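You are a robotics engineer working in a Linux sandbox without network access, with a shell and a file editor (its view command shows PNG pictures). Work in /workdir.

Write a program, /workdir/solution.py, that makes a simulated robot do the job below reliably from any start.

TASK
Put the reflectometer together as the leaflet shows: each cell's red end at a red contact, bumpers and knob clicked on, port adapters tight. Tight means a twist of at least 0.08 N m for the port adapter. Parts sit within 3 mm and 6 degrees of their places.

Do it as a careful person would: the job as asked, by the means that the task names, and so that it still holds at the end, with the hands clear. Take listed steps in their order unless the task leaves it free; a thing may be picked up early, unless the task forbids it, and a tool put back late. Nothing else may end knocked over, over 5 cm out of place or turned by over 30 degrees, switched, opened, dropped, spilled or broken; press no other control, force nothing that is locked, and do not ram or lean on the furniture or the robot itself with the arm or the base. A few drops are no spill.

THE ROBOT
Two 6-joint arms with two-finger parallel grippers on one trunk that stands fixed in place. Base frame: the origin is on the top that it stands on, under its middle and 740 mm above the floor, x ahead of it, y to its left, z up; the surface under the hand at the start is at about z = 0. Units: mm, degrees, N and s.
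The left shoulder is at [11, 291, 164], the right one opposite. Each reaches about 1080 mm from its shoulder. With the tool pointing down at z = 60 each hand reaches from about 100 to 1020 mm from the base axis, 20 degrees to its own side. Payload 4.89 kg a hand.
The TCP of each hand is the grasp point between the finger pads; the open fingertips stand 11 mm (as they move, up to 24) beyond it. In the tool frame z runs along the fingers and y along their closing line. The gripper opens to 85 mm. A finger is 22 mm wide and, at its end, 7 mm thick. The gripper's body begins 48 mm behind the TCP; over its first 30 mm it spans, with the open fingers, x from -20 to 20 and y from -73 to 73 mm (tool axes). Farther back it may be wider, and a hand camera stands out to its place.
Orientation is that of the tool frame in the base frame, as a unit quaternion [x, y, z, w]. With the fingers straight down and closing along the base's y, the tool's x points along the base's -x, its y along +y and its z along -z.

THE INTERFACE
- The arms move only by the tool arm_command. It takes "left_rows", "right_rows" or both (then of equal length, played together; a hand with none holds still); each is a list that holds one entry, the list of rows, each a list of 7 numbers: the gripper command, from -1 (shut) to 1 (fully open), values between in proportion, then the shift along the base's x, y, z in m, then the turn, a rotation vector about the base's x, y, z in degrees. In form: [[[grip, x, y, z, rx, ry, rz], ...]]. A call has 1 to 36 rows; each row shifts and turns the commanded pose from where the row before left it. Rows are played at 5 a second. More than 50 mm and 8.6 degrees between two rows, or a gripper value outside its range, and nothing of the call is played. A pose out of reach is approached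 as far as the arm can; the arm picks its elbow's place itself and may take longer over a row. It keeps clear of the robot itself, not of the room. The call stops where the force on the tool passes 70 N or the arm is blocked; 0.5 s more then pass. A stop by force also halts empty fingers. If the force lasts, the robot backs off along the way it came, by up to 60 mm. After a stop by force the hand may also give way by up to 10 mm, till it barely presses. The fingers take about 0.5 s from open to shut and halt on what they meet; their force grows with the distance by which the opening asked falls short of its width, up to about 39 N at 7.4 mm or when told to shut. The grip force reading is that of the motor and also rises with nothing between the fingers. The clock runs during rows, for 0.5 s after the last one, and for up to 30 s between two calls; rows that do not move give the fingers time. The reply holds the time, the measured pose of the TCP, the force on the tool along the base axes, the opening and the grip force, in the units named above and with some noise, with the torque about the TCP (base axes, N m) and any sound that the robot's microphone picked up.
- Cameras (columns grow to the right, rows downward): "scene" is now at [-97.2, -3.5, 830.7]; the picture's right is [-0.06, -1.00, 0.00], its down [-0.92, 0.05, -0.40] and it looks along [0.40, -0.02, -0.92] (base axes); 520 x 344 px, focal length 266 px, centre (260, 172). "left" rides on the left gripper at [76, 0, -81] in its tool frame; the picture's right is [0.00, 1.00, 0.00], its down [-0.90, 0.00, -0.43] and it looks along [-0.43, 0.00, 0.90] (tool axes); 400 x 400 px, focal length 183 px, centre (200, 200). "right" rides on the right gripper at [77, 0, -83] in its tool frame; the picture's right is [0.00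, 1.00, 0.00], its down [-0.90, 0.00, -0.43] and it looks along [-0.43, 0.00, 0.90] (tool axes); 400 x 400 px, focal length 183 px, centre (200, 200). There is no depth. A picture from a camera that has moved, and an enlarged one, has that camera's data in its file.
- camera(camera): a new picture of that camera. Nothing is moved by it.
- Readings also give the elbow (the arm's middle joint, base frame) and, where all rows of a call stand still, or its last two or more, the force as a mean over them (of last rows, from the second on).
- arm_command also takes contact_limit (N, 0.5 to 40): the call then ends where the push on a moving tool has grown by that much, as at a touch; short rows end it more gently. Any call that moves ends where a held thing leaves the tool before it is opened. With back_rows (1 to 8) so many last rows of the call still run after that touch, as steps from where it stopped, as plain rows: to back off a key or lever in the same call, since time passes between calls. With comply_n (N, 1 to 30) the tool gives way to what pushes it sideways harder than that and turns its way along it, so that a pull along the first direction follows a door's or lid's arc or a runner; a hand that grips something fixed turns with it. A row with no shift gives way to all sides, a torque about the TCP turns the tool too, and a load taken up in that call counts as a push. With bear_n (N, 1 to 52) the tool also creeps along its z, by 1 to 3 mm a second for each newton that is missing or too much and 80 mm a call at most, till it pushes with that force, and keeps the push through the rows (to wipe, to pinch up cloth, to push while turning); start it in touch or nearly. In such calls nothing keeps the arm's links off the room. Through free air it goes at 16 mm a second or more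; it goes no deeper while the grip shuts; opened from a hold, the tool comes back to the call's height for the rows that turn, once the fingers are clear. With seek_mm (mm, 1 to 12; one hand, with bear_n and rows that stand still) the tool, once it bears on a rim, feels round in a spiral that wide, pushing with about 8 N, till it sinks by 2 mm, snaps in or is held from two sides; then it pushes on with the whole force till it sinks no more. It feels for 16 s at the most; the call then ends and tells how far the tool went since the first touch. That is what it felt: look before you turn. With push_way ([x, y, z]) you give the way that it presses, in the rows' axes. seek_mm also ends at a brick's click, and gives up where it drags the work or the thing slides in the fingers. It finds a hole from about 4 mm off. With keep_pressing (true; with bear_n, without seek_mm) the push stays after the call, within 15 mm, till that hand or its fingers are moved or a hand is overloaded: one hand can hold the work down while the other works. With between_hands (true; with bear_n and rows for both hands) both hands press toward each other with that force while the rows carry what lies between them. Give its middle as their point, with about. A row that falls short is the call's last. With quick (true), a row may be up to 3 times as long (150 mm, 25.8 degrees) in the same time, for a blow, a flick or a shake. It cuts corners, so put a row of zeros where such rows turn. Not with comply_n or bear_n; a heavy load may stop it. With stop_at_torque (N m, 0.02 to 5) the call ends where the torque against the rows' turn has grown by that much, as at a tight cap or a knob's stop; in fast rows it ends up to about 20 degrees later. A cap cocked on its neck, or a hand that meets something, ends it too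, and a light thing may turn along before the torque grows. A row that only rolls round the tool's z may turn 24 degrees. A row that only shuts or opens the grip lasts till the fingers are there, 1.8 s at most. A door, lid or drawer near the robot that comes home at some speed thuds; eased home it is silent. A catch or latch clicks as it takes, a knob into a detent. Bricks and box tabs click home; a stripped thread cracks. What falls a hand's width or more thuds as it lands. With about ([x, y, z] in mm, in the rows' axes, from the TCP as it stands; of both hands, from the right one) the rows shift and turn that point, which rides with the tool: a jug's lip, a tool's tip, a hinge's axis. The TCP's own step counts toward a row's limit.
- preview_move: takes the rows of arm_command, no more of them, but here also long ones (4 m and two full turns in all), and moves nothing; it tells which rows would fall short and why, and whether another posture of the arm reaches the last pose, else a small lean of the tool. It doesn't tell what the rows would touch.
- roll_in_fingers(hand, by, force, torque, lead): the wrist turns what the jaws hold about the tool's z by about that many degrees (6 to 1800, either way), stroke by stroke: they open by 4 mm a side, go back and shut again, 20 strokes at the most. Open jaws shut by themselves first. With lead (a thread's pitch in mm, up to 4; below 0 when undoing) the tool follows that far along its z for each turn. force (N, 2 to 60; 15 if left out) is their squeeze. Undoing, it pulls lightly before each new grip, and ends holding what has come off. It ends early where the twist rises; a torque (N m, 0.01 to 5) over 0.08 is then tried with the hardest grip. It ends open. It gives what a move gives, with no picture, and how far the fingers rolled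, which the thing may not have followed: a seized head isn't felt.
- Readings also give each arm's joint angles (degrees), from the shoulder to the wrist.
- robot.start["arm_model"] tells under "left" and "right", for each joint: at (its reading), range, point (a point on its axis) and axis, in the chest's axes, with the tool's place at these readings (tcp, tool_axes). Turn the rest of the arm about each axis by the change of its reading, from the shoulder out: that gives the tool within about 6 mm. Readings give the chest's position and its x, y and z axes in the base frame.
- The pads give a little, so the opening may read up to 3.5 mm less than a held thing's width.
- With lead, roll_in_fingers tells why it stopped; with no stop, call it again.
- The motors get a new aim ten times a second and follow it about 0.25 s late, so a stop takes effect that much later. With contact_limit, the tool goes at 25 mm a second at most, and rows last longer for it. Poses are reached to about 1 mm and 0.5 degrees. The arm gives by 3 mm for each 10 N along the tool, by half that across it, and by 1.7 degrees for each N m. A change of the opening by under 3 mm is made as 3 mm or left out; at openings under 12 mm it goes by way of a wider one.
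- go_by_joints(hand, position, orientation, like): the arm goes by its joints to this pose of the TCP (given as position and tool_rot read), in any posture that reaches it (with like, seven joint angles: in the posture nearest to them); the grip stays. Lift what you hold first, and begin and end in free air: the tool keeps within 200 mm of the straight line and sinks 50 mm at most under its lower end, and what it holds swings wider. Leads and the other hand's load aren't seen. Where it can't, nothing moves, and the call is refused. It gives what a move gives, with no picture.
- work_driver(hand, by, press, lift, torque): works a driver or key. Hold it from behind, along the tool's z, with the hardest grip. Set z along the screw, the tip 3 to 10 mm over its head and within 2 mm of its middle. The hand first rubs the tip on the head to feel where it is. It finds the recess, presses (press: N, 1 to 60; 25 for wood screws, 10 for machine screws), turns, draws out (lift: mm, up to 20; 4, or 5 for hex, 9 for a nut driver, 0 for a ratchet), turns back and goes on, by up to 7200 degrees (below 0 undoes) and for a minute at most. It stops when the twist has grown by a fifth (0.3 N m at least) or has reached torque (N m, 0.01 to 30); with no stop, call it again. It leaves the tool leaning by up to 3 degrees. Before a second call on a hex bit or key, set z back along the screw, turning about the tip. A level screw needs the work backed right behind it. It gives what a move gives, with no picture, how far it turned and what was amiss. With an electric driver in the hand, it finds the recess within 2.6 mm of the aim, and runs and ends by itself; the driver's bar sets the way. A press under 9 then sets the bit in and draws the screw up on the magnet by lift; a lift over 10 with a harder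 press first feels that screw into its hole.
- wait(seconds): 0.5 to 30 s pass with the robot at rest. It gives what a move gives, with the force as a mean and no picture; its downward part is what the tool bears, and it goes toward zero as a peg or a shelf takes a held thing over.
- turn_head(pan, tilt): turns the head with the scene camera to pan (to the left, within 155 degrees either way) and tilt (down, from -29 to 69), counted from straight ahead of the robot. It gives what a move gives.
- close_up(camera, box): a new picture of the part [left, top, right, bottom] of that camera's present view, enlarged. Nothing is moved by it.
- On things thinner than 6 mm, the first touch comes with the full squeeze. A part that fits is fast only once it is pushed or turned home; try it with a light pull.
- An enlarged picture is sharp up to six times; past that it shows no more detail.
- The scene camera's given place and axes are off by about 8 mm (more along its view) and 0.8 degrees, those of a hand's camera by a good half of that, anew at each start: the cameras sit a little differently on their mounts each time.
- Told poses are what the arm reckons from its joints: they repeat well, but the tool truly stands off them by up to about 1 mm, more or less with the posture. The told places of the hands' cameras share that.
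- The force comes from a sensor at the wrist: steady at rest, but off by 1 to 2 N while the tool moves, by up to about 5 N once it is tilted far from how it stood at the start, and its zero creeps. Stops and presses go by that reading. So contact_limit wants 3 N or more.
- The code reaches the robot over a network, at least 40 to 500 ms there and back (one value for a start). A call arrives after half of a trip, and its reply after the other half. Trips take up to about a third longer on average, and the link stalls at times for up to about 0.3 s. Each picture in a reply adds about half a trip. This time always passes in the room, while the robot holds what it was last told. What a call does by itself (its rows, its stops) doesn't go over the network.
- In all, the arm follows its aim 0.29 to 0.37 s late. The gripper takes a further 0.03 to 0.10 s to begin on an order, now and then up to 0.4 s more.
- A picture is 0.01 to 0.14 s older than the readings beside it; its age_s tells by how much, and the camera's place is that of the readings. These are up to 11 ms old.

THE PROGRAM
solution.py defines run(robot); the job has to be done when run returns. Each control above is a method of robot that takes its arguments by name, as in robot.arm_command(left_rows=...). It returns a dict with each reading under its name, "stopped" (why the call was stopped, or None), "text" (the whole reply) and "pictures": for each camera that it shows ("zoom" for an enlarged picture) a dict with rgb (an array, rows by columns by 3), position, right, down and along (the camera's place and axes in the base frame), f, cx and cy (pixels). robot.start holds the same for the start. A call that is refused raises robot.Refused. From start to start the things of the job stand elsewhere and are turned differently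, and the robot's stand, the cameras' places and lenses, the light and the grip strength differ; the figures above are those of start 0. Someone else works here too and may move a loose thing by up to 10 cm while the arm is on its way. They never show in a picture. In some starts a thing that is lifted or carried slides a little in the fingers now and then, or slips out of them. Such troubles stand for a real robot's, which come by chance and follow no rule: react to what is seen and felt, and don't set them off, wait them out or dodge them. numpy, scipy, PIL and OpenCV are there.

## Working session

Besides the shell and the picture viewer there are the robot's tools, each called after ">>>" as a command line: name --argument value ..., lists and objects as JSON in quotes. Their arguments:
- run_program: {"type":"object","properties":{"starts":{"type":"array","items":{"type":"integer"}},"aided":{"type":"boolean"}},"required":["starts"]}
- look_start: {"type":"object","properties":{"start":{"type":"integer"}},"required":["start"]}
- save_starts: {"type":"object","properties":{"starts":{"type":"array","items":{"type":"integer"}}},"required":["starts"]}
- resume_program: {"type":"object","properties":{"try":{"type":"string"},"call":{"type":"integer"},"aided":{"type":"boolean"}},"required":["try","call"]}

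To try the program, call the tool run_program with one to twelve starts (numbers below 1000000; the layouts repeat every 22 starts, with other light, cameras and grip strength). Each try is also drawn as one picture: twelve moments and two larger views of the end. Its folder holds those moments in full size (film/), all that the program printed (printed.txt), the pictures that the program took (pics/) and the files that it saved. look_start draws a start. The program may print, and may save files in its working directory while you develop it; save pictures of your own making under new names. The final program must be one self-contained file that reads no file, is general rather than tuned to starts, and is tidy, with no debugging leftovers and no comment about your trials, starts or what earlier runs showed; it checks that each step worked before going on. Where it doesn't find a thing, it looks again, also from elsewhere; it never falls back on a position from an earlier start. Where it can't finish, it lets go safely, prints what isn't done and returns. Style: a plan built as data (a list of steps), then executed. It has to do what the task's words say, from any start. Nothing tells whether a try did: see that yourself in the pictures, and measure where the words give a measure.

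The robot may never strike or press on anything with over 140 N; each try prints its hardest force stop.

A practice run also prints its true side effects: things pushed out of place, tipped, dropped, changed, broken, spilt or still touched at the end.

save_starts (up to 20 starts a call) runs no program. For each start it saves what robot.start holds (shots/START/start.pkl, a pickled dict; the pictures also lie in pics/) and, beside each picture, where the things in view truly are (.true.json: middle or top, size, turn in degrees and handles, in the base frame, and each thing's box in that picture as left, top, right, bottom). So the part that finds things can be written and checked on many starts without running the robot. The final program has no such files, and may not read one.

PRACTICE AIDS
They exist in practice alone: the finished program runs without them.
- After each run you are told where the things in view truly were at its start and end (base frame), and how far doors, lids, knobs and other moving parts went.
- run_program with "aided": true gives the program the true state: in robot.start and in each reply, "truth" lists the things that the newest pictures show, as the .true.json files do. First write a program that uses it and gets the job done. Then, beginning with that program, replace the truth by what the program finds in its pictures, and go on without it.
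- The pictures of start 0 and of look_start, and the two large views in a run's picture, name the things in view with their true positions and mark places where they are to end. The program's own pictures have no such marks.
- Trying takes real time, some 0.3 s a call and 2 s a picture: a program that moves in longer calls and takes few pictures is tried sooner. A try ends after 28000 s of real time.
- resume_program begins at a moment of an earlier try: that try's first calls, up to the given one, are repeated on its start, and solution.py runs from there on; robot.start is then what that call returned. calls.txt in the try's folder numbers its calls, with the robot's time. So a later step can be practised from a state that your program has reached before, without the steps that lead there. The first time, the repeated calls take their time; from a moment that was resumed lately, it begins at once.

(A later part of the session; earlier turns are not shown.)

```bash
cd /workdir; cat src/50_arm.py
```

```text
# --------------------------------------------------------------------------- the arms

UPPER_ARM, FOREARM, SIDESTEP, WRIST_LINK, TOOL_LENGTH = 425, 392, 134, 100, 242
DOWN = frame(np.diag([-1.0, 1.0, -1.0]))
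HEAD_POST = np.array([[0, 0, 0, 55], *([5 - z / 9, 0, z, 27] for z in range(40, 600, 25))], float)


class Setback(Exception):
    """Something did not go as planned, and the step has to be taken up again."""


class Lost(Setback):
    """A part has left the fingers or the place where it lay; it was last known to be near a point."""

    def __init__(self, message, point):
        super().__init__(message)
        self.point = point


def tip_reach(opening):
    """How far the fingertips stand beyond the TCP."""
    return math.sqrt(57 ** 2 - (opening / 2 - 6) ** 2) - 33


@functools.lru_cache(maxsize=64)
def hand_boxes(opening):
    """The hand in its tool frame: pads, fingers, knuckles and links on both sides, then body, camera and wrist."""
    half, tip = opening / 2, tip_reach(opening)
    side = np.array([[(-11, half, tip - 37), (11, half + 7.3, tip)],
                     [(-8, half + 7, tip - 12), (8, half + 10.3, tip - 4)],
                     [(-8, half + 7, tip - 37), (8, half + 13.3, tip - 12)],
                     [(-19, half + 1, tip - 62), (19, half + 28, tip - 36)],
                     [(-19, 0, -90), (19, max(61, half + 31), -48)]])
    middle = [[(-38, -43, -142), (38, 43, -70)], [(38, -24, -125), (98, 24, -84)], [(-45, -45, -300), (45, 45, -140)]]
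    return np.concatenate([side, np.sort(side * [1, -1, 1], axis=1), middle])


def lowest_of_hand(tool, opening):
    return (hand_boxes(opening) * tool[2, :3]).min(1).sum(1).min() + tool[2, 3]


def hand_solids(opening):
    return [box(*(low + high)[:2] / 2, *(high - low)[:2] + 1, low[2], high[2] + 0.8, "finger")
            for low, high in hand_boxes(opening + 1)[:-3]]


def between(start, end, share):
    return frame(spin(share * spin_of(end @ inv(start))) @ start[:3, :3], start[:3, 3] + share * (end - start)[:3, 3])


class Arm:
    """One arm with its gripper and camera, what it was last told and what it holds."""

    def __init__(self, rig, name):
        self.rig, self.name, self.side = rig, name, 1 if name == "right" else -1
        self.shoulder = np.add(rig.state["arm_model"][name]["point"][0], rig.state["chest position"])
        self.aim, self.grip, self.barred = self.pose, 1.0, []
        self.mount, self.gain, self.calibrated = np.eye(4), None, False
        self.held, self.hold, self.width = None, None, 0.0
        picture = rig.state["pictures"].get(name) or rig.call("camera", camera=name)["pictures"][name]
        self.lens = View(picture, self.mount)
        self.camera = inv(self.pose) @ self.lens.told
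        self.rest = self.pose_at([-160 * self.side, 430, 300, 0, 0, 0])
        self.resting_limbs = self.limbs(self.rest)

    @property
    def pose(self):
        return frame(Rotation.from_quat(self.reading("tool_rot")).as_matrix(), self.reading("position"))

    @property
    def load(self):
        return Thing(self.held, self.pose @ self.hold, True)

    def reading(self, what):
        return self.rig.state[f"{self.name}_{what}"]

    def posture(self, tool):
        """A tool pose as the arm's heading, its reach, the height, the wrist's roll and the tool's slant."""
        x, y, _ = tool[:3, 3] - TOOL_LENGTH * tool[:3, 2] - self.shoulder
        reach = math.sqrt(max(x * x + y * y - SIDESTEP ** 2, 0))
        heading = wrap(math.degrees(math.atan2(y, x) - self.side * math.atan2(SIDESTEP, reach)))
        axes = at(yaw=-heading)[:3, :3] @ tool[:3, :3]
        link = unit(np.array([-axes[2, 2], 0, axes[0, 2]]))
        roll = math.degrees(math.atan2(-link @ axes[:, 1], -link @ axes[:, 0]))
        return np.array([heading, reach, tool[2, 3], roll, *axes[:2, 2]])

    def pose_at(self, posture):
        heading, reach, height, roll, x, y = posture
        along = np.array([x, y, -math.sqrt(1 - x * x - y * y)])
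        back = unit(np.array([along[2], 0, -along[0]]))
        tool = frame(np.column_stack([back, np.cross(along, back), along]),
                     (reach + TOOL_LENGTH * x, self.side * SIDESTEP + TOOL_LENGTH * y, height))
        return at(*self.shoulder[:2], 0, heading) @ tool @ at(yaw=-roll)

    def limbs(self, tool):
        """Balls (x, y, z, radius) that fill the arm from its foot to its wrist, or None if out of reach."""
        heading, reach, _, roll, x, _ = self.posture(tool)
        link, level = unit(np.array([-tool[2, 2], x])), self.shoulder[2]
        out, up = np.array([reach, tool[2, 3] - TOOL_LENGTH * tool[2, 2] - level]) - WRIST_LINK * link
        span = math.hypot(out, up)
        if not 157 < span < 805 or reach < 60 or abs(roll) > 171 or tool[2, 2] > -0.45:
            return None
        angle = math.atan2(up, out) + math.acos((span ** 2 + UPPER_ARM ** 2 - FOREARM ** 2) / (2 * span * UPPER_ARM))
        ahead, above = UPPER_ARM * math.cos(angle), level + UPPER_ARM * math.sin(angle)
        joints = np.array([[0, 0, 0, 76], [0, 0, 70, 60], [0, 0, level, 60], [0, 138, level, 62],
                           [ahead, 138, above, 58], [ahead, 7, above, 55],
                           [out, 7, level + up, 42], [out, SIDESTEP, level + up, 50]], float)
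        balls = np.vstack([np.linspace(a, b, int(norm(b - a) / 35) + 2) for a, b in zip(joints, joints[1:])])
        return np.c_[carry(at(*self.shoulder[:2], 0, heading), balls[:, :3] * [1, self.side, 1]), balls[:, 3]]

    def swing(self, start, end):
        """The way between two poses that turns the arm about its foot, as a function of the share gone."""
        a, b = self.posture(start), self.posture(end)
        return lambda share: self.pose_at(a + share * (b - a))

    def rows(self, poses, start):
        return [[self.grip, *((b - a)[:3, 3] / 1000).tolist(), *spin_of(b @ inv(a)).tolist()]
                for a, b in zip([start, *poses], poses)]

    def play(self, poses, **options):
        """Leads the tool through poses, one to a row; tells whether it got to the last."""
        for first in range(0, len(poses), 36):
            rows = self.rows(poses[first:first + 36], self.aim)
            stopped = self.rig.call("arm_command", **{self.name + "_rows": [rows]}, **options)["stopped"]
            self.aim = poses[first + len(rows) - 1]
            if stopped or norm((self.aim - self.pose)[:3, 3]) > 25:
                self.aim, stopped = self.pose, stopped or "it fell behind"
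            if self.held and ("left the tool" in (stopped or "") or self.reading("opening") < 0.4 * self.width):
                kind, self.held = self.held, None
                raise Lost(f"the {kind.name} slipped out of the fingers", self.pose[:3, 3])
            if stopped:
                return False
        return True

    def path(self, start, end, pace, first=5):
        """Poses, one to a row, that gather speed and slow down again between two poses."""
        near = norm((end - start)[:3, 3]) < 100 and norm(spin_of(end @ inv(start))) < 10
        way = functools.partial(between, start, end) if near else self.swing(start, end)
        rows = np.array(self.rows([way(i / 12) for i in range(1, 13)], start))
        length = 12.6 * max(1000 * norm(rows[:, 1:4], axis=1).max(), 5.5 * norm(rows[:, 4:], axis=1).max())
        for count in itertools.count(1):
            speed = np.minimum(12 * np.minimum(np.arange(count), np.arange(count)[::-1]) + first, pace)
            if speed.sum() >= length:
                return [way(share) for share in np.cumsum(speed) / speed.sum()]

    def go(self, *goals, pace=45.0):
        """Moves through free air by way of the goals, and notes where that way turns out to be barred."""
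        for _ in range(3):
            poses = [pose for ends in zip([self.aim, *goals], goals) for pose in self.path(*ends, pace)]
            if not self.play(poses + poses[-1:]):
                reached = np.argmin([apart(pose, self.pose) for pose in poses])
                goals = [pose for pose in poses[reached + 1:] if apart(pose, self.pose) > 25]
                break
            miss = inv(self.aim) @ self.pose
            if norm(miss[:3, 3]) < 2.5 and norm(spin_of(miss)) < 1.5:
                self.aim = between(self.aim, self.pose, 0.2)
                return
            self.aim, goals = self.pose, goals[-1:]
        self.barred += goals[:1]
        raise Setback(f"the {self.name} arm did not get where it was sent")

    def creep(self, goal, pace, limit):
        """Moves straight toward a pose until the push on the tool grows by limit; tells whether it got there."""
        count = max(1, math.ceil(norm((goal - self.aim)[:3, 3]) / pace))
        poses = [between(self.aim, goal, (i + 1) / count) for i in range(count)]
        if self.play(poses, contact_limit=limit) and norm((goal - self.pose)[:3, 3]) < 4:
            return True
        self.aim = self.pose
        return False

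    def yielding(self, tool, **arguments):
        """Makes a call in which the arm goes its own way, and reckons where that has left its aim."""
        reply = self.rig.call(tool, **arguments)
        self.aim = shifted(self.pose, -0.35 * UP * max(0, self.reading("wrist_force")[2]))
        return reply

    def bear(self, force, rows=3, **options):
        """Presses straight down."""
        return self.yielding("arm_command", **{self.name + "_rows": [self.rows([self.aim] * rows, self.aim)]},
                             bear_n=force, push_way=[0, 0, -1], **options)

    def can_go(self, *goals):
        """Asks the robot whether it could pass through the goals without meeting itself."""
        poses = []
        for start, end in zip([self.aim, *goals], goals):
            change = abs(self.posture(end) - self.posture(start))
            count = 1 + int(max(change[0] / 22, change[3] / 70))
            poses += [self.swing(start, end)((i + 1) / count) for i in range(count)]
        try:
            return "fall short" not in self.rig.robot.preview_move(
                **{self.name + "_rows": [self.rows(poses[:36], self.aim)]})["text"]
        except self.rig.robot.Refused:
            return True

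    def set_opening(self, opening):
        """Sets the opening that the fingers take during the next move."""
        self.grip = float(np.clip(opening / 42.5 - 1, -1, 1))

    def jaws(self, opening):
        self.set_opening(opening)
        self.play([self.aim])
        return self.reading("opening")

    def look(self, points=None, margin=0.0):
        """A picture from the hand's camera, enlarged to the points and a margin (mm) round them."""
        if points is None:
            picture = self.rig.call("camera", camera=self.name)["pictures"][self.name]
        else:
            lens = self.lens
            lens.told = self.pose @ self.camera
            lens.set_mount(self.mount)
            pixels, spare = lens.project(points), margin * lens.scale(points)[:, None]
            low, high = np.maximum((pixels - spare).min(0), 0), np.minimum((pixels + spare).max(0), lens.size)
            side = int(np.clip(max(high - low), lens.size[0] / 6 + 1, lens.size[0] * 0.8))
            left, top = (int(v) for v in np.clip((low + high - side) / 2, 0, lens.size - side))
            picture = self.rig.call("close_up", camera=self.name,
                                    box=[left, top, left + side, top + side])["pictures"]["zoom"]
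        if self.gain is None:
            self.gain = white_balance(View(picture, self.mount))
        view = View(picture, self.mount, self.gain)
        view.robot = [(hand_solids(self.reading("opening")), self.pose)]
        record(self, picture, view)  #DEV
        return view


class Rig:
    """The robot with its latest readings, its two arms and the camera on its head."""

    def __init__(self, robot):
        self.robot, self.state = robot, dict(robot.start)
        self.arms = [Arm(self, "right"), Arm(self, "left")]
        self.mount = np.eye(4)

    def call(self, tool, **arguments):
        try:
            reply = getattr(self.robot, tool)(**arguments)
        except self.robot.Refused as refusal:
            raise Setback(f"{tool} was refused: {refusal}") from refusal
        self.state.update(reply)
        return reply

    def other(self, arm):
        return self.arms[arm is self.arms[0]]

    def overview(self, zoom=4):
        """The bench as the head sees it, pieced together from enlarged pictures."""
        whole = self.call("camera", camera="scene")["pictures"]["scene"]
        plain, rgb = View(whole, self.mount), cv2.resize(np.float32(whole["rgb"]), None, fx=zoom, fy=zoom)
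        tile = plain.size // zoom
        far, near = plain.project([[640, 0, 0], [-40, 0, 0]])[:, 1]
        for top in np.linspace(far, near - tile[1], math.ceil((near - far) / tile[1] - 0.15)):
            middle = plain.on_plane([plain.centre[0], top + tile[1] / 2], 0)[0]
            first, last = plain.project([[middle, 620, 0], [middle, -620, 0]])[:, 0]
            count = math.ceil((last - first) / tile[0])
            for left in np.linspace(first, last - tile[0], count):
                x, y = (int(v) for v in np.clip([left, top], 0, plain.size - tile))
                part = self.call("close_up", camera="scene",
                                 box=[x, y, x + int(tile[0]), y + int(tile[1])])["pictures"]["zoom"]
                exposure = plain.rgb[y:y + tile[1], x:x + tile[0]].mean() / np.mean(part["rgb"])
                k = zoom * whole["f"] / part["f"]
                warp = [[k, 0, zoom * whole["cx"] - 0.5 - k * (part["cx"] - 0.5)],
                        [0, k, zoom * whole["cy"] - 0.5 - k * (part["cy"] - 0.5)]]
                cv2.warpAffine(np.float32(part["rgb"] * exposure), np.array(warp), rgb.shape[1::-1], rgb,
                               borderMode=cv2.BORDER_TRANSPARENT)
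        picture = dict(whole, rgb=rgb, **{key: zoom * whole[key] for key in ("f", "cx", "cy")})
        record(None, picture, None)  #DEV
        return View(picture, self.mount, white_balance(plain))
```

```bash
cd /workdir; cat src/55_planner.py
```

```text
# --------------------------------------------------------------------------- what is where

class Bench:
    """What is known to lie where: the leaflet, the loose things and the work with the parts fitted to it."""

    def __init__(self, arms):
        self.arms, self.leaflet, self.work, self.loose = arms, None, None, []
        self.fitted = [Thing(BACK, np.eye(4))]

    @property
    def things(self):
        return [thing for thing in (self.leaflet, self.work, *self.loose) if thing]

    @property
    def ceiling(self):
        """A height that clears everything but the leaflet."""
        return max([44] + [thing.cloud[:, 2].max() for thing in self.things if thing is not self.leaflet]) + 14

    def bodies(self, but=None):
        return [thing.body for thing in self.things if thing is not but]

    def obstacles(self, but=None, above=-np.inf):
        points = np.vstack([np.empty((0, 3))] + [thing.cloud for thing in self.things if thing is not but])
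        return points[points[:, 2] > above]

    def near(self, pose, kind, but=None):
        """The points of things that a hand working at a part in this pose could meet."""
        points = self.obstacles(but, pose[2, 3] - 25)
        return points[norm(points[:, :2] - pose[:2, 3], axis=1) < kind.radius + 50 + 2 * points[:, 2]]

    def is_under(self, point):
        """Whether a point is over the bench's top, and not where the robot stands on it."""
        feet = np.array([(0, 0), *(arm.shoulder[:2] for arm in self.arms)])
        return abs(point[1] - self.leaflet.pose[1, 3]) < BEFORE_LEAFLET[1, 1] and norm(feet - point[:2], axis=1).min() > 72

    def could_lie(self, thing):
        """Whether a thing that seems to have been seen is neither in the air nor in another."""
        kind, points = thing.kind, self.obstacles(self.leaflet)
        return (min(thing.cloud[:, 2].min(), gap(kind.bounds, thing.pose, points)) < 7
                and gap(kind.bounds * [0.6, 0.6, 1], thing.pose, points) > -4 - 20 * kind.large)

    def missing(self, part):
        kinds = [thing.kind for thing in self.fitted + self.loose] + [arm.held for arm in self.arms if arm.held]
        return part.count - sum(kind.part is part for kind in kinds)

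    def seat_of(self, step):
        return self.work.pose @ next(part.pose for part in self.fitted if part.kind is step.base) @ step.seat

    def seats_of(self, step):
        """A step's seat in each of the turns that leave its part looking the same."""
        return [self.seat_of(step) @ at(yaw=yaw) for yaw in range(0, 360, step.kind.period or 15)]

    def misfit(self, step, pose):
        """How far a pose is from a step's seat: sideways (mm), upward (mm) and in angle (degrees)."""
        off = inv(self.seat_of(step)) @ pose
        turn = abs(wrap(yaw_of(off), step.kind.period)) if step.kind.period else 0
        return norm(off[:2, 3]), off[2, 3], max(turn, tilt_of(off))

    def is_at_seat(self, step, thing):
        aside, up, angle = self.misfit(step, thing.pose)
        return thing.kind is step.kind and aside < 5 and up < step.rest + 2.5 and angle < 4

    def fit(self, step, thing):
        """Makes a loose thing that sits in a step's seat a part of the work."""
        seat = self.seat_of(step)
        if thing.kind.large:
            off = inv(seat) @ thing.pose
            seat = seat @ at(*np.clip(off[:2, 3], -1.2, 1.2), 0, np.clip(yaw_of(off), -0.7, 0.7))
        self.loose.remove(thing)
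        self.fitted.append(Thing(thing.kind, inv(self.work.pose) @ seat))
        self.work.kind = Kind("work", [solid.moved(part.pose) for part in self.fitted for solid in part.kind.solids],
                              "orange", 360)


# --------------------------------------------------------------------------- planning moves

# A way to take a thing: at what cost, by which arm and grip, the tool's pose in the thing's frame, the kind
# that is then carried and its pose in the tool, and whether it can go straight to its seat.
Pick = namedtuple("Pick", "cost arm grip grasp kind hold direct")
FOOT_ROOM = 112


def grasp_pose(kind, grip, turn, lean=0, low=False):
    """The tool's pose in a part's frame. A leaning tool leans away from its camera, the pads upright."""
    sine = math.sin(math.radians(lean))
    offset, floor = min(6.0, 15 * sine), max(1.8, grip.z / 2) if low and not kind.large else grip.z
    tips = at(grip.x, grip.y, floor + (11 - offset) * sine, grip.yaw + turn)
    return tips @ frame(spin([0, lean, 0])) @ DOWN @ at(offset, 0, -tip_reach(grip.width))


def grasps(thing, grip, lean, direct):
    """The tool's poses in a thing's frame, each with the kind that is then carried and its pose in the tool.

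    The direct way with a tipped part is a leaning grasp that can be swung over to right it.
    """
    kind = thing.kind
    if kind.righted and direct:
        (righted, tipping), sine, cosine = kind.righted, math.sin(math.radians(lean)), math.cos(math.radians(lean))
        tips = at(yaw=grip.yaw) @ at(1 + 11 * cosine - righted.size[2] / 2, 0, 1.8 + 11 * sine)
        pose = tips @ frame(spin([0, lean, 0])) @ DOWN @ at(z=-tip_reach(grip.width), yaw=180 * (lean < 45))
        turns = range(0, 360, kind.period or 15) if lean > 30 and grip is kind.grips[0] else ()
        return [(at(yaw=turn) @ pose, righted, inv(pose) @ tipping) for turn in turns]
    if direct and lean > 35 * bool(kind.period):
        return []
    poses = [grasp_pose(kind, grip, turn, lean, not direct and tilt_of(thing.pose) < 4)
             for turn in range(0, 360, 180 if kind.period else 15)]
    return [(pose, kind, inv(pose)) for pose in poses]


def makeshift_grasps(thing):
    """Grips, each with the tool's pose in the thing's frame, that take a thing wherever it may stand out."""
    cloud, down = thing.kind.cloud, -thing.pose[2, :3]
    cloud = cloud[cloud @ down < max(cloud @ down) - 3.5]
    closings = [UP, -UP, *(at(yaw=yaw)[:3, 0] for yaw in range(0, 360, 90 if thing.kind.period else 15))]
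    for closing, lean in itertools.product(closings, steps_within(40, 20)):
        across, side = cloud @ closing, unit(np.cross(closing, down))
        width, middle = np.ptp(across), (across.max() + across.min()) / 2
        if width < 66 and abs(closing @ down) < 0.8:
            axes = frame(np.column_stack([side, closing, np.cross(side, closing)]) @ spin([0, lean, 0]))
            x, _, z = carry(inv(axes), cloud[abs(across - middle) > width / 2 - 0.5]).T
            for shift, depth in itertools.product(steps_within(max(np.ptp(x) / 2, 6), 6), (5, 10)):
                along = (x.max() + x.min()) / 2 + shift
                tips = axes @ at(along, middle, z[abs(x - along) < 7].min(initial=z.max()) + depth)
                cost = abs(shift) / 7 + (10 - depth) / 2 + 20 * (1 - axes[:3, 2] @ down) + 8 * (axes[2, 2] > -0.5)
                yield Grip(*tips[:3, 3], 0, width, cost, 6), tips @ at(z=-tip_reach(width))


def cheapest(options):
    """Of (cost, ...) options those that are possible, the cheapest first."""
    return sorted((option for option in options if option[0] < np.inf), key=lambda option: option[0])


class Planner:
    """Chooses poses and ways that keep a hand clear of things and of the robot, and travels those ways."""

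    def __init__(self, rig, bench):
        self.rig, self.bench, self.failures = rig, bench, []

    def forget_failures(self):
        self.failures = []
        for arm in self.rig.arms:
            arm.barred = []

    # ---- keeping clear

    def room(self, arm, tool):
        """How far the hand and its load are from the robot itself; far below 0 if the pose is out of reach."""
        limbs, other = arm.limbs(tool), self.rig.other(arm)
        if limbs is None:
            return -1000.0
        balls, leaflet = np.vstack([HEAD_POST, other.resting_limbs]), self.bench.leaflet
        gaps = [(norm(limbs[:, None, :3] - balls[:, :3], axis=2) - limbs[:, 3:] - balls[:, 3]).min()]
        gaps += [apart(tool, barred) - 20 for barred in arm.barred]
        if leaflet:
            gaps.append(gap(LEAFLET_FACE, leaflet.pose @ LEAFLET_SLOPE, limbs[:, :3], limbs[:, 3]) - 15)
        balls, wrist = np.vstack([balls, limbs[:-9]]), limbs[-9:]
        if wrist[-1, 2] < 175:
            gaps += [gap(thing.kind.bounds, thing.pose, wrist[:, :3], wrist[:, 3] + 25)
                     for thing in self.bench.things if thing is not leaflet] + [wrist[-1, 2] - 90]
        if arm.held:
            gaps.append(gap(arm.held.bounds, tool @ arm.hold, balls[:, :3], balls[:, 3]) + 15)
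        return min(*gaps, gap(hand_boxes(60), tool, balls[:, :3], balls[:, 3]))

    def strain(self, arm, tool, opening, points, slack=2.0):
        """The cost of working at a pose: 0 with room all round, infinite where the hand surely does not fit."""
        room = self.room(arm, tool) if lowest_of_hand(tool, opening) > 0 else 0
        clear = gap(hand_boxes(opening), tool, points) if room > 5 else -np.inf
        if clear < -slack:
            return np.inf
        failed = sum(arm is by and norm((tool - tried)[:3, 3]) < 25
                     and norm(spin_of(tool @ inv(tried)) * [3, 3, 1]) < 28 for by, tried in self.failures)
        stretch = max(0, norm(tool[:2, 3] - arm.shoulder[:2]) - 600)
        return max(0, 32 - room) / 2 + max(0, 10 - clear) ** 2 / 8 + 20 * (clear < 0) + 25 * failed + stretch / 20

    def effort(self, arm, tool):
        return abs(arm.posture(tool) - arm.posture(arm.aim)) @ [0.02, 0, 0, 0.006, 0, 0]

    def backed_off(self, tool):
        """The tool drawn back along its fingers until they are above everything."""
        return tool @ at(z=min(0, (self.bench.ceiling + 26 - tool[2, 3]) / tool[2, 2]))

    def hover(self, tool, kind, hold):
        """The tool raised until the part in it is above everything else."""
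        return shifted(tool, UP * max(0, self.bench.ceiling - carry(tool @ hold, kind.cloud)[:, 2].min()))

    def way_out(self, arm):
        """The poses that take a hand up from among things, its load first drawn away from the arms' feet."""
        if not arm.held:
            slanted = self.backed_off(arm.aim)
            rise = (slanted - arm.aim)[2, 3]
            best = max(slanted, shifted(arm.aim, UP * rise),
                       key=lambda pose: (min(self.room(arm, pose), 8), self.is_free(arm, [arm.aim, pose])))
            return [best] if rise > 3 else []
        if self.hover(arm.aim, arm.held, arm.hold)[2, 3] < arm.aim[2, 3] + 5:
            return []
        poses = []
        for foot in (each.shoulder for each in self.rig.arms):
            spokes = (carry(arm.aim @ arm.hold, arm.held.cloud) - foot) * [1, 1, 0]
            spoke = spokes[norm(spokes, axis=1).argmin()]
            if norm(spoke) < FOOT_ROOM:
                poses = [shifted(arm.aim, UP * 10), shifted(arm.aim, UP * 12 + FOOT_ROOM * unit(spoke) - spoke)]
        last = [arm.aim, *poses][-1]
        straight = self.hover(last, arm.held, arm.hold)
        slanted = self.hover(self.backed_off(shifted(last, UP * 18)), arm.held, arm.hold)
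        if min(self.clearance(arm, slanted), 10) > self.clearance(arm, straight) + 2:
            return [*poses, shifted(last, UP * 18), slanted]
        return [*poses, straight]

    def clearance(self, arm, tool, points=None):
        """How far, up to 20 mm, the hand and its load are from everything high enough to be met on the way."""
        points = self.bench.obstacles(above=30) if points is None else points
        points = points[norm(points[:, :2] - tool[:2, 3], axis=1) < 240]
        load = gap(arm.held.bounds, tool @ arm.hold, points) + 6 if arm.held else np.inf
        short_of_easel = (self.bench.leaflet.pose - tool)[0, 3] + 140 if self.bench.leaflet else np.inf
        return min(self.room(arm, tool) - 5, load, gap(hand_boxes(60), tool, points), short_of_easel, 20)

    def is_free(self, arm, poses):
        """Whether a way through poses keeps its distance, or at least gains it from either end."""
        points, tools = self.bench.obstacles(above=30), poses[:1]
        for ends in zip(poses, poses[1:]):
            tools += arm.path(*ends, 40, 40)
        first, last = (self.clearance(arm, tool, points) for tool in (tools[0], tools[-1]))
        return all(self.clearance(arm, tools[i], points) >= min(first + i - 4, last + len(tools) - i - 5, 14)
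                   for i in sorted(range(len(tools)), key=lambda index: index % 5))

    def route(self, arm, start, goal):
        """The poses to pass on a short way between two poses that keeps clear of everything."""
        ends, options = np.array([arm.posture(start), arm.posture(goal)]), [(0, [])]
        reaches = None, 520, 440, 380, 320, ends[:, 1].min()
        for lift, reach, roll in itertools.product((0, 50, 120, 260), reaches, ((0, 1), (0, 0), (1, 1))):
            vias = ends + [0, 0, lift, 0, 0, 0]
            vias[:, 1], vias[:, 2], vias[:, 3] = reach or vias[:, 1], np.minimum(vias[:, 2], 340), ends[roll, 3]
            legs = np.diff([ends[0], *vias, ends[1]], axis=0) * [8, 1, 1, 4, 0, 0]
            options.append((norm(legs, axis=1).sum(), [arm.pose_at(posture) for posture in vias]))
        for _, vias in cheapest(options):
            if self.is_free(arm, [start, *vias, goal]):
                return [*vias, goal]
        raise Setback(f"the {arm.name} arm has no free way")

    def way(self, arm, goal):
        """The way from among things to a pose in free air; out of a tight corner it leads over the bench's middle."""
        first = self.way_out(arm)
        start = [arm.aim, *first][-1]
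        with contextlib.suppress(Setback):
            return [*first, *self.route(arm, start, goal)]
        middle = arm.pose_at([45 * arm.side, 450, max(start[2, 3], 150), *arm.posture(start)[3:]])
        return [*first, *self.route(arm, start, middle), *self.route(arm, middle, goal)]

    def travel(self, arm, goal):
        """Takes a hand from wherever it is to a pose in free air, the other arm out of its way."""
        self.park(self.rig.other(arm))
        if norm((arm.aim - goal)[:3, 3]) > 2 or norm(spin_of(goal @ inv(arm.aim))) > 1:
            arm.go(*self.way(arm, goal))

    def park(self, arm):
        if norm((arm.aim - arm.rest)[:3, 3]) > 20:
            high = shifted(arm.aim, UP * max(0, 330 - arm.aim[2, 3]))
            arm.go(*(self.way(arm, arm.rest) if self.bench.leaflet else [high, *self.route(arm, high, arm.rest)]))

    def allows(self, arm, *poses):
        """Whether the robot agrees that an arm can go through poses; if not, the last is shunned from now on."""
        self.park(self.rig.other(arm))
        with contextlib.suppress(Setback):
            if arm.can_go(*self.way(arm, poses[0]), *poses[1:]):
                return True
        note("not allowed", arm.name, poses[-1])  #DEV
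        self.failures.append((arm, poses[-1]))
        return False

    # ---- choosing poses

    def easiest(self, tools, opening, points, toll=lambda tool: 0):
        """The arm and the one of these tool poses with which work is easiest."""
        options = [(self.strain(arm, tool, opening, points) + self.strain(arm, self.backed_off(tool), opening, ())
                    + self.effort(arm, tool) + toll(tool), arm, tool)
                   for arm in self.rig.arms if not arm.held for tool in tools]
        for _, arm, tool in cheapest(options)[:12]:
            if self.allows(arm, self.backed_off(tool), tool):
                return arm, tool
        raise Setback("neither hand can get there")

    def deliveries(self, arm, thing, hold, width, places):
        """The costs and poses of those places that an arm can bring a thing to, the best first."""
        kind, points, options = thing.kind, self.bench.near(places[0], thing.kind, thing), []
        for place in places:
            tool = place @ inv(hold)
            cost = self.strain(arm, tool, width + 4, points)
            if cost < np.inf:
                cost += self.strain(arm, self.hover(tool, kind, hold), width, ())
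            options.append((cost + (self.effort(arm, tool) if arm.held else abs(arm.posture(tool)[3]) / 150), place))
        return cheapest(options)

    def access(self, arm, thing, grip, grasp, points):
        """The cost of getting an open hand to a grasp of a thing."""
        tool, opening, slack = thing.pose @ grasp, grip.width + grip.spare - 1, 2 if thing.seen_close else 8
        cost = self.strain(arm, tool, opening, points, slack)
        if cost < np.inf:
            cost += self.strain(arm, self.backed_off(tool), opening, points[points[:, 2] > 40], slack)
        return cost + self.effort(arm, tool)

    def picks(self, thing, step, detour, leans=(0, 15, 25, 35, 45, 55)):
        """The ways to take a thing by its grips, the best first. The detour is the cost of setting it down on the way."""
        kind, picks = thing.kind, []
        seats, points = self.bench.seats_of(step), self.bench.near(thing.pose, kind, thing)
        for lean, direct in itertools.product(leans, (True, False)):
            toll = 0 if direct and kind.righted else lean / 3 + 10 * bool(lean) + (0 if direct else detour)
            if min([999, *(pick.cost for pick in picks)]) < toll:
                continue
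            for arm, grip in itertools.product(self.rig.arms, kind.grips):
                onward, to_seat = None, direct and not kind.righted
                for grasp, carried, hold in grasps(thing, grip, lean, direct):
                    cost = self.access(arm, thing, grip, grasp, points) + toll + grip.cost
                    if cost < np.inf and (onward is None or kind.period):
                        onward = self.deliveries(arm, thing, hold, grip.width, seats) if to_seat else [(0,)]
                    if cost < np.inf and onward:
                        cost += max(0, onward[0][0] - 12) + onward[0][0] / 4
                        picks.append(Pick(cost, arm, grip, grasp, carried, hold, to_seat))
        return cheapest(picks)

    def best_pick(self, thing, step, detour):
        """The best way to take a thing, if there is any; one that lies awkwardly may be taken anyhow."""
        picks, toll = self.picks(thing, step, detour)[:1], 28 - 10 * thing.tries
        points = self.bench.near(thing.pose, thing.kind, thing)
        hemmed_in = all(gap(hand_boxes(pick.grip.width + 8), thing.pose @ pick.grasp, points) < 1 for pick in picks)
        awkward = hemmed_in or thing.tries > 2 or tilt_of(thing.pose) > 4 or thing.pose[2, 3] > 9
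        makeshifts = makeshift_grasps(thing) if awkward and not thing.kind.large else ()
        for cost, grip, grasp in cheapest((toll + grip.cost, grip, grasp) for grip, grasp in makeshifts):
            if picks and picks[0].cost < cost:
                break
            picks = cheapest(picks + [Pick(cost + self.access(arm, thing, grip, grasp, points), arm, grip, grasp,
                                           thing.kind, inv(grasp), False) for arm in self.rig.arms])[:1]
        return picks[0] if picks else None

    def lookout(self, arm, tool, thing):
        """A pose near a tool pose at a thing from which the camera sees that as nearly from above as it can."""
        looking = tool if (tool @ arm.camera)[2, 2] < -0.82 else at(*tool[:3, 3], yaw_of(tool)) @ DOWN
        lifted = shifted(self.backed_off(looking), UP * max(0, thing.kind.radius - 60))
        across = (thing.pose - lifted @ arm.camera)[:3, 3] + lifted[:3, 0] * max(0, thing.kind.radius - 40) * 0.8
        for share in (0.9, 0.6, 0.3):
            pose = shifted(lifted, across * [share, share, 0])
            if self.room(arm, pose) > 32 and gap(hand_boxes(70), pose, self.bench.obstacles(above=40)) > 10:
                return pose
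        return self.backed_off(tool)

    def beside(self, arm, seat):
        """A place next to a seat over which a large part can be held without hiding the work from the camera."""
        options = [(1000, seat)]
        for place in (seat @ at(x, y) for x, y in ((0, -130), (0, 130), (-150, 0), (150, 0))):
            tool = self.hover(place @ inv(arm.hold), arm.held, arm.hold)
            cost = tool[:3, 0] @ place[:3, 3] / 20 + self.strain(arm, tool, 30, ())
            options.append((cost - 10 * self.clearance(arm, tool), place))
        return cheapest(options)[0][1]

    def free_spots(self, arm, points):
        """The costs and middles of a few free patches of the bench near what an arm holds."""
        low, spots, chosen = points[points[:, 2] < 150, :2], [], []
        for spot in np.array(list(itertools.product(range(130, 470, 20), range(-400, 401, 20)))):
            feet = min(norm(spot - each.shoulder[:2]) for each in self.rig.arms)
            if feet > 280 and norm(spot) > 190 and norm(spot - arm.shoulder[:2]) < 680:
                free = norm(low - spot, axis=1).min() - arm.held.size[1] / 2
                spots.append((max(0, 60 - free) + norm(arm.aim[:2, 3] - spot) / 40 + abs(spot[1]) / 60, spot))
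        for cost, spot in cheapest(spots):
            if len(chosen) < 16 and all(norm(spot - other) > 30 for _, other in chosen):
                chosen.append((cost, spot))
        return chosen

    def clearing(self, arm, step):
        """The costs and poses of free places where an arm can set its load down to be taken again."""
        kind, held, grasp, points = arm.held, arm.load.pose, inv(arm.hold), self.bench.obstacles()[::3]
        lean = 180 - tilt_of(grasp)
        lying = frame(spin(unit(np.cross(UP, grasp[:3, 2])) * (lean - 50) * (lean > 56)))
        height = max(-carry(lying, kind.cloud)[:, 2].min(), 0.5 - lowest_of_hand(lying @ grasp, arm.width + 10))
        options, weighed = [], []
        for cost, spot in self.free_spots(arm, points):
            close, turns = points[norm(points[:, :2] - spot, axis=1) < 260], []
            for place in (at(*spot, height, turn) @ lying for turn in range(-180, 180, 20)):
                free = min(gap(kind.bounds, place, close), 35)
                strain = self.strain(arm, place @ grasp, arm.width + 10, close) if free > 6 else np.inf
                if strain < np.inf:
                    strain += self.strain(arm, self.backed_off(place @ grasp), arm.width + 10, ())
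                turns.append((cost / 2 + strain + norm(spin_of(place @ inv(held))) / 60 + (35 - free) / 2, place))
            options += cheapest(turns)[:13 if kind.righted else 4:3]
        for cost, place in cheapest(options):
            if all(cost < best for best, _ in weighed):
                onward = self.picks(Thing(kind, place, True), step, np.inf, (35, 55) if kind.righted else (0,))
                weighed.append((cost + (max(0, onward[0].cost - 8) if onward else 60), place))
        return cheapest(weighed)
```

```bash
cd /workdir; cat src/58_scout.py
```

```text
# --------------------------------------------------------------------------- looking

class Scout:
    """Keeps the bench's list of things true, with the cameras of the head and of the hands."""

    def __init__(self, rig, bench, planner):
        self.rig, self.bench, self.planner, self.phantoms = rig, bench, planner, []

    def is_phantom(self, thing):
        """Whether a closer look has twice failed to show such a thing at that place."""
        return thing.count_in([other for other in self.phantoms if other.kind is thing.kind]) > 1

    def doubt(self, thing):
        """Strikes a thing from the list, so that it is looked for anew."""
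        self.bench.loose.remove(thing)
        self.phantoms.append(thing)
        raise Lost(f"the {thing.kind.name} does not lie as it seemed to", thing.pose[:3, 3])

    def list_loose(self, chart):
        """Lists what a chart shows of the things that are missing, and stands those on a holder on its floor."""
        bench = self.bench
        for kind in LOOSE:
            if bench.missing(kind) > 0:
                found = [thing for thing in find_loose(chart, kind, bench.things) if not self.is_phantom(thing)]
                bench.loose += found[:bench.missing(kind)]
        for thing, holder in itertools.product(bench.loose, repeat=2):
            if holder.kind in (TRAY, STAND) and thing.kind.radius < 40:
                floor = holder.kind.solids[0].points.max(0)
                if np.all(abs((inv(holder.pose) @ thing.pose)[:2, 3]) < floor[:2]):
                    sight = chart.view.eye - thing.pose[:3, 3]
                    thing.pose = shifted(thing.pose, sight * (floor[2] - thing.pose[2, 3]) / sight[2])

    def survey(self):
        """Finds everything anew with the head's camera, the arms out of its way."""
        rig, bench = self.rig, self.bench
        for arm in sorted(rig.arms, key=lambda each: each.aim[2, 3]):
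            self.planner.park(arm)
        rig.call("turn_head", pan=0, tilt=64)
        view = rig.overview()
        kind = bench.work.kind if bench.work else BACK
        leaflet, shell = find_leaflet(view), find_shell(Chart(view, WORK_AREA), kind, bench.work)
        note("survey", leaflet, shell)  #DEV
        if leaflet is None or shell is None:
            raise Setback("the leaflet and the back shell were not both found")
        bench.leaflet, bench.work = Thing(LEAFLET, leaflet), Thing(kind, at(*shell[:2, 3], 0, yaw_of(shell)))
        if not all(arm.calibrated for arm in rig.arms):
            for arm in reversed(rig.arms):
                self.calibrate(arm)
            rig.mount = inv(view.told) @ bench.work.pose @ inv(shell) @ view.pose
            view.set_mount(rig.mount)
            leaflet = find_leaflet(view)
            if leaflet is not None:
                bench.leaflet.pose = leaflet
        earlier, bench.loose = bench.loose, []
        self.list_loose(Chart(view, bench.leaflet.pose[:2, 3] + BEFORE_LEAFLET))
        for thing in earlier:
            if bench.missing(thing.kind.part) > 0 and not thing.count_in(bench.loose):
                bench.loose.append(thing)
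        note("missing", [(k.name, bench.missing(k)) for k in LOOSE if bench.missing(k)])  #DEV

    def calibrate(self, arm):
        """Finds how a hand's camera sits on its mount, by looking at the back shell from three sides."""
        work, views, poses = self.bench.work, [], []
        arm.mount = np.eye(4)
        heading = arm.posture(shifted(DOWN, work.pose[:3, 3]))[0]
        for roll, height in ((-105, 130), (0, 180), (105, 130)):
            tool = at(*work.pose[:2, 3], height, heading + roll * arm.side) @ at(x=30) @ DOWN
            self.planner.travel(arm, max((shifted(tool, [x, 0, 0]) for x in (0, 25, 50, 75)),
                                         key=lambda each: min(self.planner.room(arm, each), 35)))
            views.append(arm.look(work.cloud, 20))
            pose, _ = sweep(views[-1], work.kind.solids, poses[-1] if poses else work.pose, (), 40, 3, 18)
            pose, merit = confirm(views[-1], work.kind, pose, (), True)
            note("calibration view", pose, merit)  #DEV
            if merit < 0.4:
                raise Setback(f"the {arm.name} camera did not find the back shell")
            poses.append(pose)
        system = np.vstack([np.c_[-view.pose[:3, :3], np.eye(3)[:, :2]] for view in views])
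        *shift, x, y = np.linalg.lstsq(system, np.concatenate([pose[:3, 3] for pose in poses]), rcond=None)[0]
        for view in views:
            view.set_mount(at(*shift))
        pose = at(x, y, 0, yaw_of(poses[1]))
        for reach in (3.0, 1.5):
            pose, support, _, mount = fit(views, work.kind.solids, pose, reach=reach, mount_freedom=(5, 5, 5, 1, 1, 1))
        note("calibrated", arm.name, pose, support, mount[:3, 3], spin_of(mount))  #DEV
        if support < 0.6:
            raise Setback(f"the {arm.name} camera's views of the back shell disagree")
        work.pose, arm.mount, arm.calibrated = pose, mount, True

    def look_round(self, point, part):
        """Looks down on the bench round a point with a hand's camera, and closely at what might be the part."""
        tools = [at(*point[:2], 210, yaw) @ at(x) @ DOWN for yaw in range(0, 360, 30) for x in (30, -60, -150)]
        arm, tool = self.planner.easiest(tools, 85, self.bench.obstacles(above=100),
                                         lambda each: norm(each[:2, 3] - point[:2]) / 6)
        arm.set_opening(85)
        self.planner.travel(arm, tool)
        view = arm.look([(point[0] + x, point[1] + y, 0) for x, y in corners_of(130, 130)])
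        chart, things = Chart(view, np.add(point[:2], [[-200], [200]])), self.bench.things
        spots = [thing.pose[:3, 3] for thing in find_loose(chart, part, things)] + chart.strangers(part, things)
        spots = [spot for index, spot in enumerate(spots) if self.bench.is_under(spot)
                 and all(norm((spot - other)[:2]) > 14 for other in spots[:index])]
        note("spots", *spots)  #DEV
        best = [], 0.6
        for spot in spots[:5]:
            with contextlib.suppress(Setback):
                best = best if best[1] > 0.85 else likeliest([best, self.examine(spot, part)])[0]
        self.bench.loose += best[0]

    def examine(self, point, part):
        """Looks at a point from two sides for a part that may lie there anyhow; gives what is found and its merit."""
        bench, planner, views = self.bench, self.planner, []
        tools = [at(*point[:2], 10, yaw) @ frame(spin([0, lean, 0])) @ at(z=bench.ceiling + 20 + part.radius) @ DOWN
                 for yaw in range(0, 360, 20) for lean in (0, 30)]
        arm, tool = planner.easiest(tools, 85, bench.obstacles(above=60))
        arm.set_opening(85)
        for pose in (planner.lookout(arm, tool, Thing(part, at(*point))), tool):
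            planner.travel(arm, pose)
            views.append(arm.look([point], 1.4 * part.radius + 24))
        for thing, merit in find_fallen(views, part, point, bench.bodies()):
            thing.kind = right_way_up(views[0], thing)
            if bench.could_lie(thing) and not self.is_phantom(thing):
                note("examined", part.name, part.lies.index(thing.kind), thing.pose, merit); [show(v.badly_lit(point), thing.kind.solids, thing.pose) for v in views]  #DEV
                thing.level(views[0].eye)
                return [thing], merit
        return [], 0.0

    def search(self, part, point=None):
        """Looks for one more of a kind of part: round a point, with the head, then all over with the hands."""
        middle, missing = self.bench.leaflet.pose[1, 3], self.bench.missing(part)
        spots = [(x, middle + y * way) for x, way in ((110, 1), (390, -1)) for y in range(-390, 391, 260)]
        here, at_work, *elsewhere = (functools.partial(self.look_round, spot, part)
                                     for spot in (point, self.bench.work.pose[:3, 3], *spots))
        for look in [here, self.survey, at_work, self.survey, *elsewhere][point is None:]:
            with contextlib.suppress(Setback):
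                look()
            if self.bench.missing(part) < missing:
                return
        self.phantoms = []
        raise Setback(f"no {part.name} was found")

    def sight(self, arm, thing):
        """Measures a loose thing with a hand's camera, and gives the view."""
        kind, others = thing.kind, self.bench.bodies(thing)
        view = arm.look(thing.cloud, 16)
        view = view.badly_lit(thing.pose[:3, 3]) if thing.askew else view
        pose, _ = sweep(view, kind.solids, thing.pose, others, 14, kind.period and 5, 12 * kind.large)
        pose, merit = confirm(view, kind, pose, others, kind.large or kind is CELL)
        note("sighted", kind.name, pose, merit, "off", (pose - thing.pose)[:3, 3]); show(view, kind.solids, pose, others)  #DEV
        if merit < (0.3 if thing.askew else 0.4) or right_way_up(view, Thing(kind, pose)) is not kind:
            self.doubt(thing)
        thing.pose, thing.seen_close = pose, True
        return view

    def sight_again(self, arm, thing, first):
        """Checks from a second side that a thing still lies where a first view showed it, and finds its height."""
        kind, others = thing.kind, self.bench.bodies(thing)
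        view = arm.look(thing.cloud, 8)
        view = view if first.well_lit else view.badly_lit(thing.pose[:3, 3])
        tilt = 4 if kind in (CELL, BOARD, FRONT) or thing.askew else 0
        freedom = kind.freedom((3, 3, 4), (tilt, tilt, 3))
        pose = likeliest(fit([first, view], kind.solids, thing.pose, others, freedom, reach) for reach in (4, 1.5))[0][0]
        support = fit([view], kind.solids, pose, others, kind.freedom((1, 1, 0), (0, 0, 1))).support
        note("again", kind.name, pose, support, "off", (pose - thing.pose)[:3, 3]); show(view, kind.solids, pose, others)  #DEV
        if support < 0.3:
            self.doubt(thing)
        thing.pose = pose
        thing.level(first.eye)

    def find_work(self, arm):
        """Measures where the work stands; if it has been moved, finds it again."""
        work = self.bench.work
        view, others = arm.look(work.cloud, 5), self.bench.bodies(work) + ([arm.load.body] if arm.held else [])
        starts = [sweep(view, work.kind.solids, work.pose, others, *limits)[0] for limits in ((6, 2), (24, 5))]
        result = likeliest(fit([view], work.kind.solids, at(*pose[:2, 3], 0, yaw_of(pose)), others,
                               (5, 5, 0.3, 0.1, 0.1, 3)) for pose in starts)[0]
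        note("work", result.pose, result.support, result.edges); show(view, work.kind.solids, result.pose, others)  #DEV
        if result.support < 0.32:
            self.planner.failures.append((arm, arm.aim))
            self.survey()
            raise Setback("the work was not where it had been")
        work.pose = at(*result.pose[:3, 3], yaw_of(result.pose))

    def find_hold(self, arm):
        """Measures how the part sits in the fingers."""
        pads = at(z=tip_reach(arm.width) - 6)
        solids, others = [solid.moved(inv(pads) @ arm.hold) for solid in arm.held.solids], self.bench.bodies()
        pose, twist = arm.pose @ pads, float(arm.held.period > 0)
        view = arm.look(arm.load.cloud, 10).badly_lit(pose[:3, 3])
        best = fit([view], solids, pose, others, (0.8, 1, 0.4, 0.5 * twist, 2 * twist, twist))
        note("in hand", arm.held.name, best.support, best.edges, (inv(pose) @ best.pose)[:3, 3], spin_of(inv(pose) @ best.pose)); show(view, solids, best.pose, others)  #DEV
        if best.support < 0.6:
            slid = find_slid(view, solids, pose, others, twist)
            note("slid?", slid.support, slid.edges, (inv(pose) @ slid.pose)[:3, 3], spin_of(inv(pose) @ slid.pose)); show(view, solids, slid.pose, others)  #DEV
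            best = slid if slid.support > max(1.47 * best.support, 0.5) else best
        if best.support > 0.35:
            arm.hold = inv(arm.pose) @ best.pose @ inv(pads) @ arm.hold

    def check_seat(self, arm, step, thing):
        """Makes sure that a thing which should lie in a step's seat is seen to do so."""
        self.find_work(arm)
        kind, others = thing.kind, self.bench.bodies(thing)
        seat = min(self.bench.seats_of(step), key=lambda each: norm(spin_of(each @ inv(thing.pose)))) @ at(z=step.rest)
        view, freedom = arm.look(thing.cloud, 8), kind.freedom((2, 2, 0.2), (0.6, 0.6, 3))
        pose, support, _, _ = likeliest(fit([each], kind.solids, seat, others, freedom, 2.5)
                                        for each in (view, view.badly_lit(seat[:3, 3])))[0]
        aside, _, angle = self.bench.misfit(step, pose)
        note("inspect", kind.name, inv(seat) @ pose, support, "likeness", likeness(view, kind.solids, pose, others)); show(view, kind.solids, pose, others)  #DEV
        if support < 0.45 or likeness(view, kind.solids, pose, others) < 0.5 or aside > 2.6 or angle > 3:
            self.bench.loose.remove(thing)
            raise Lost(f"the {kind.name} does not seem to lie in its seat", seat[:3, 3])
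        thing.pose = pose
```

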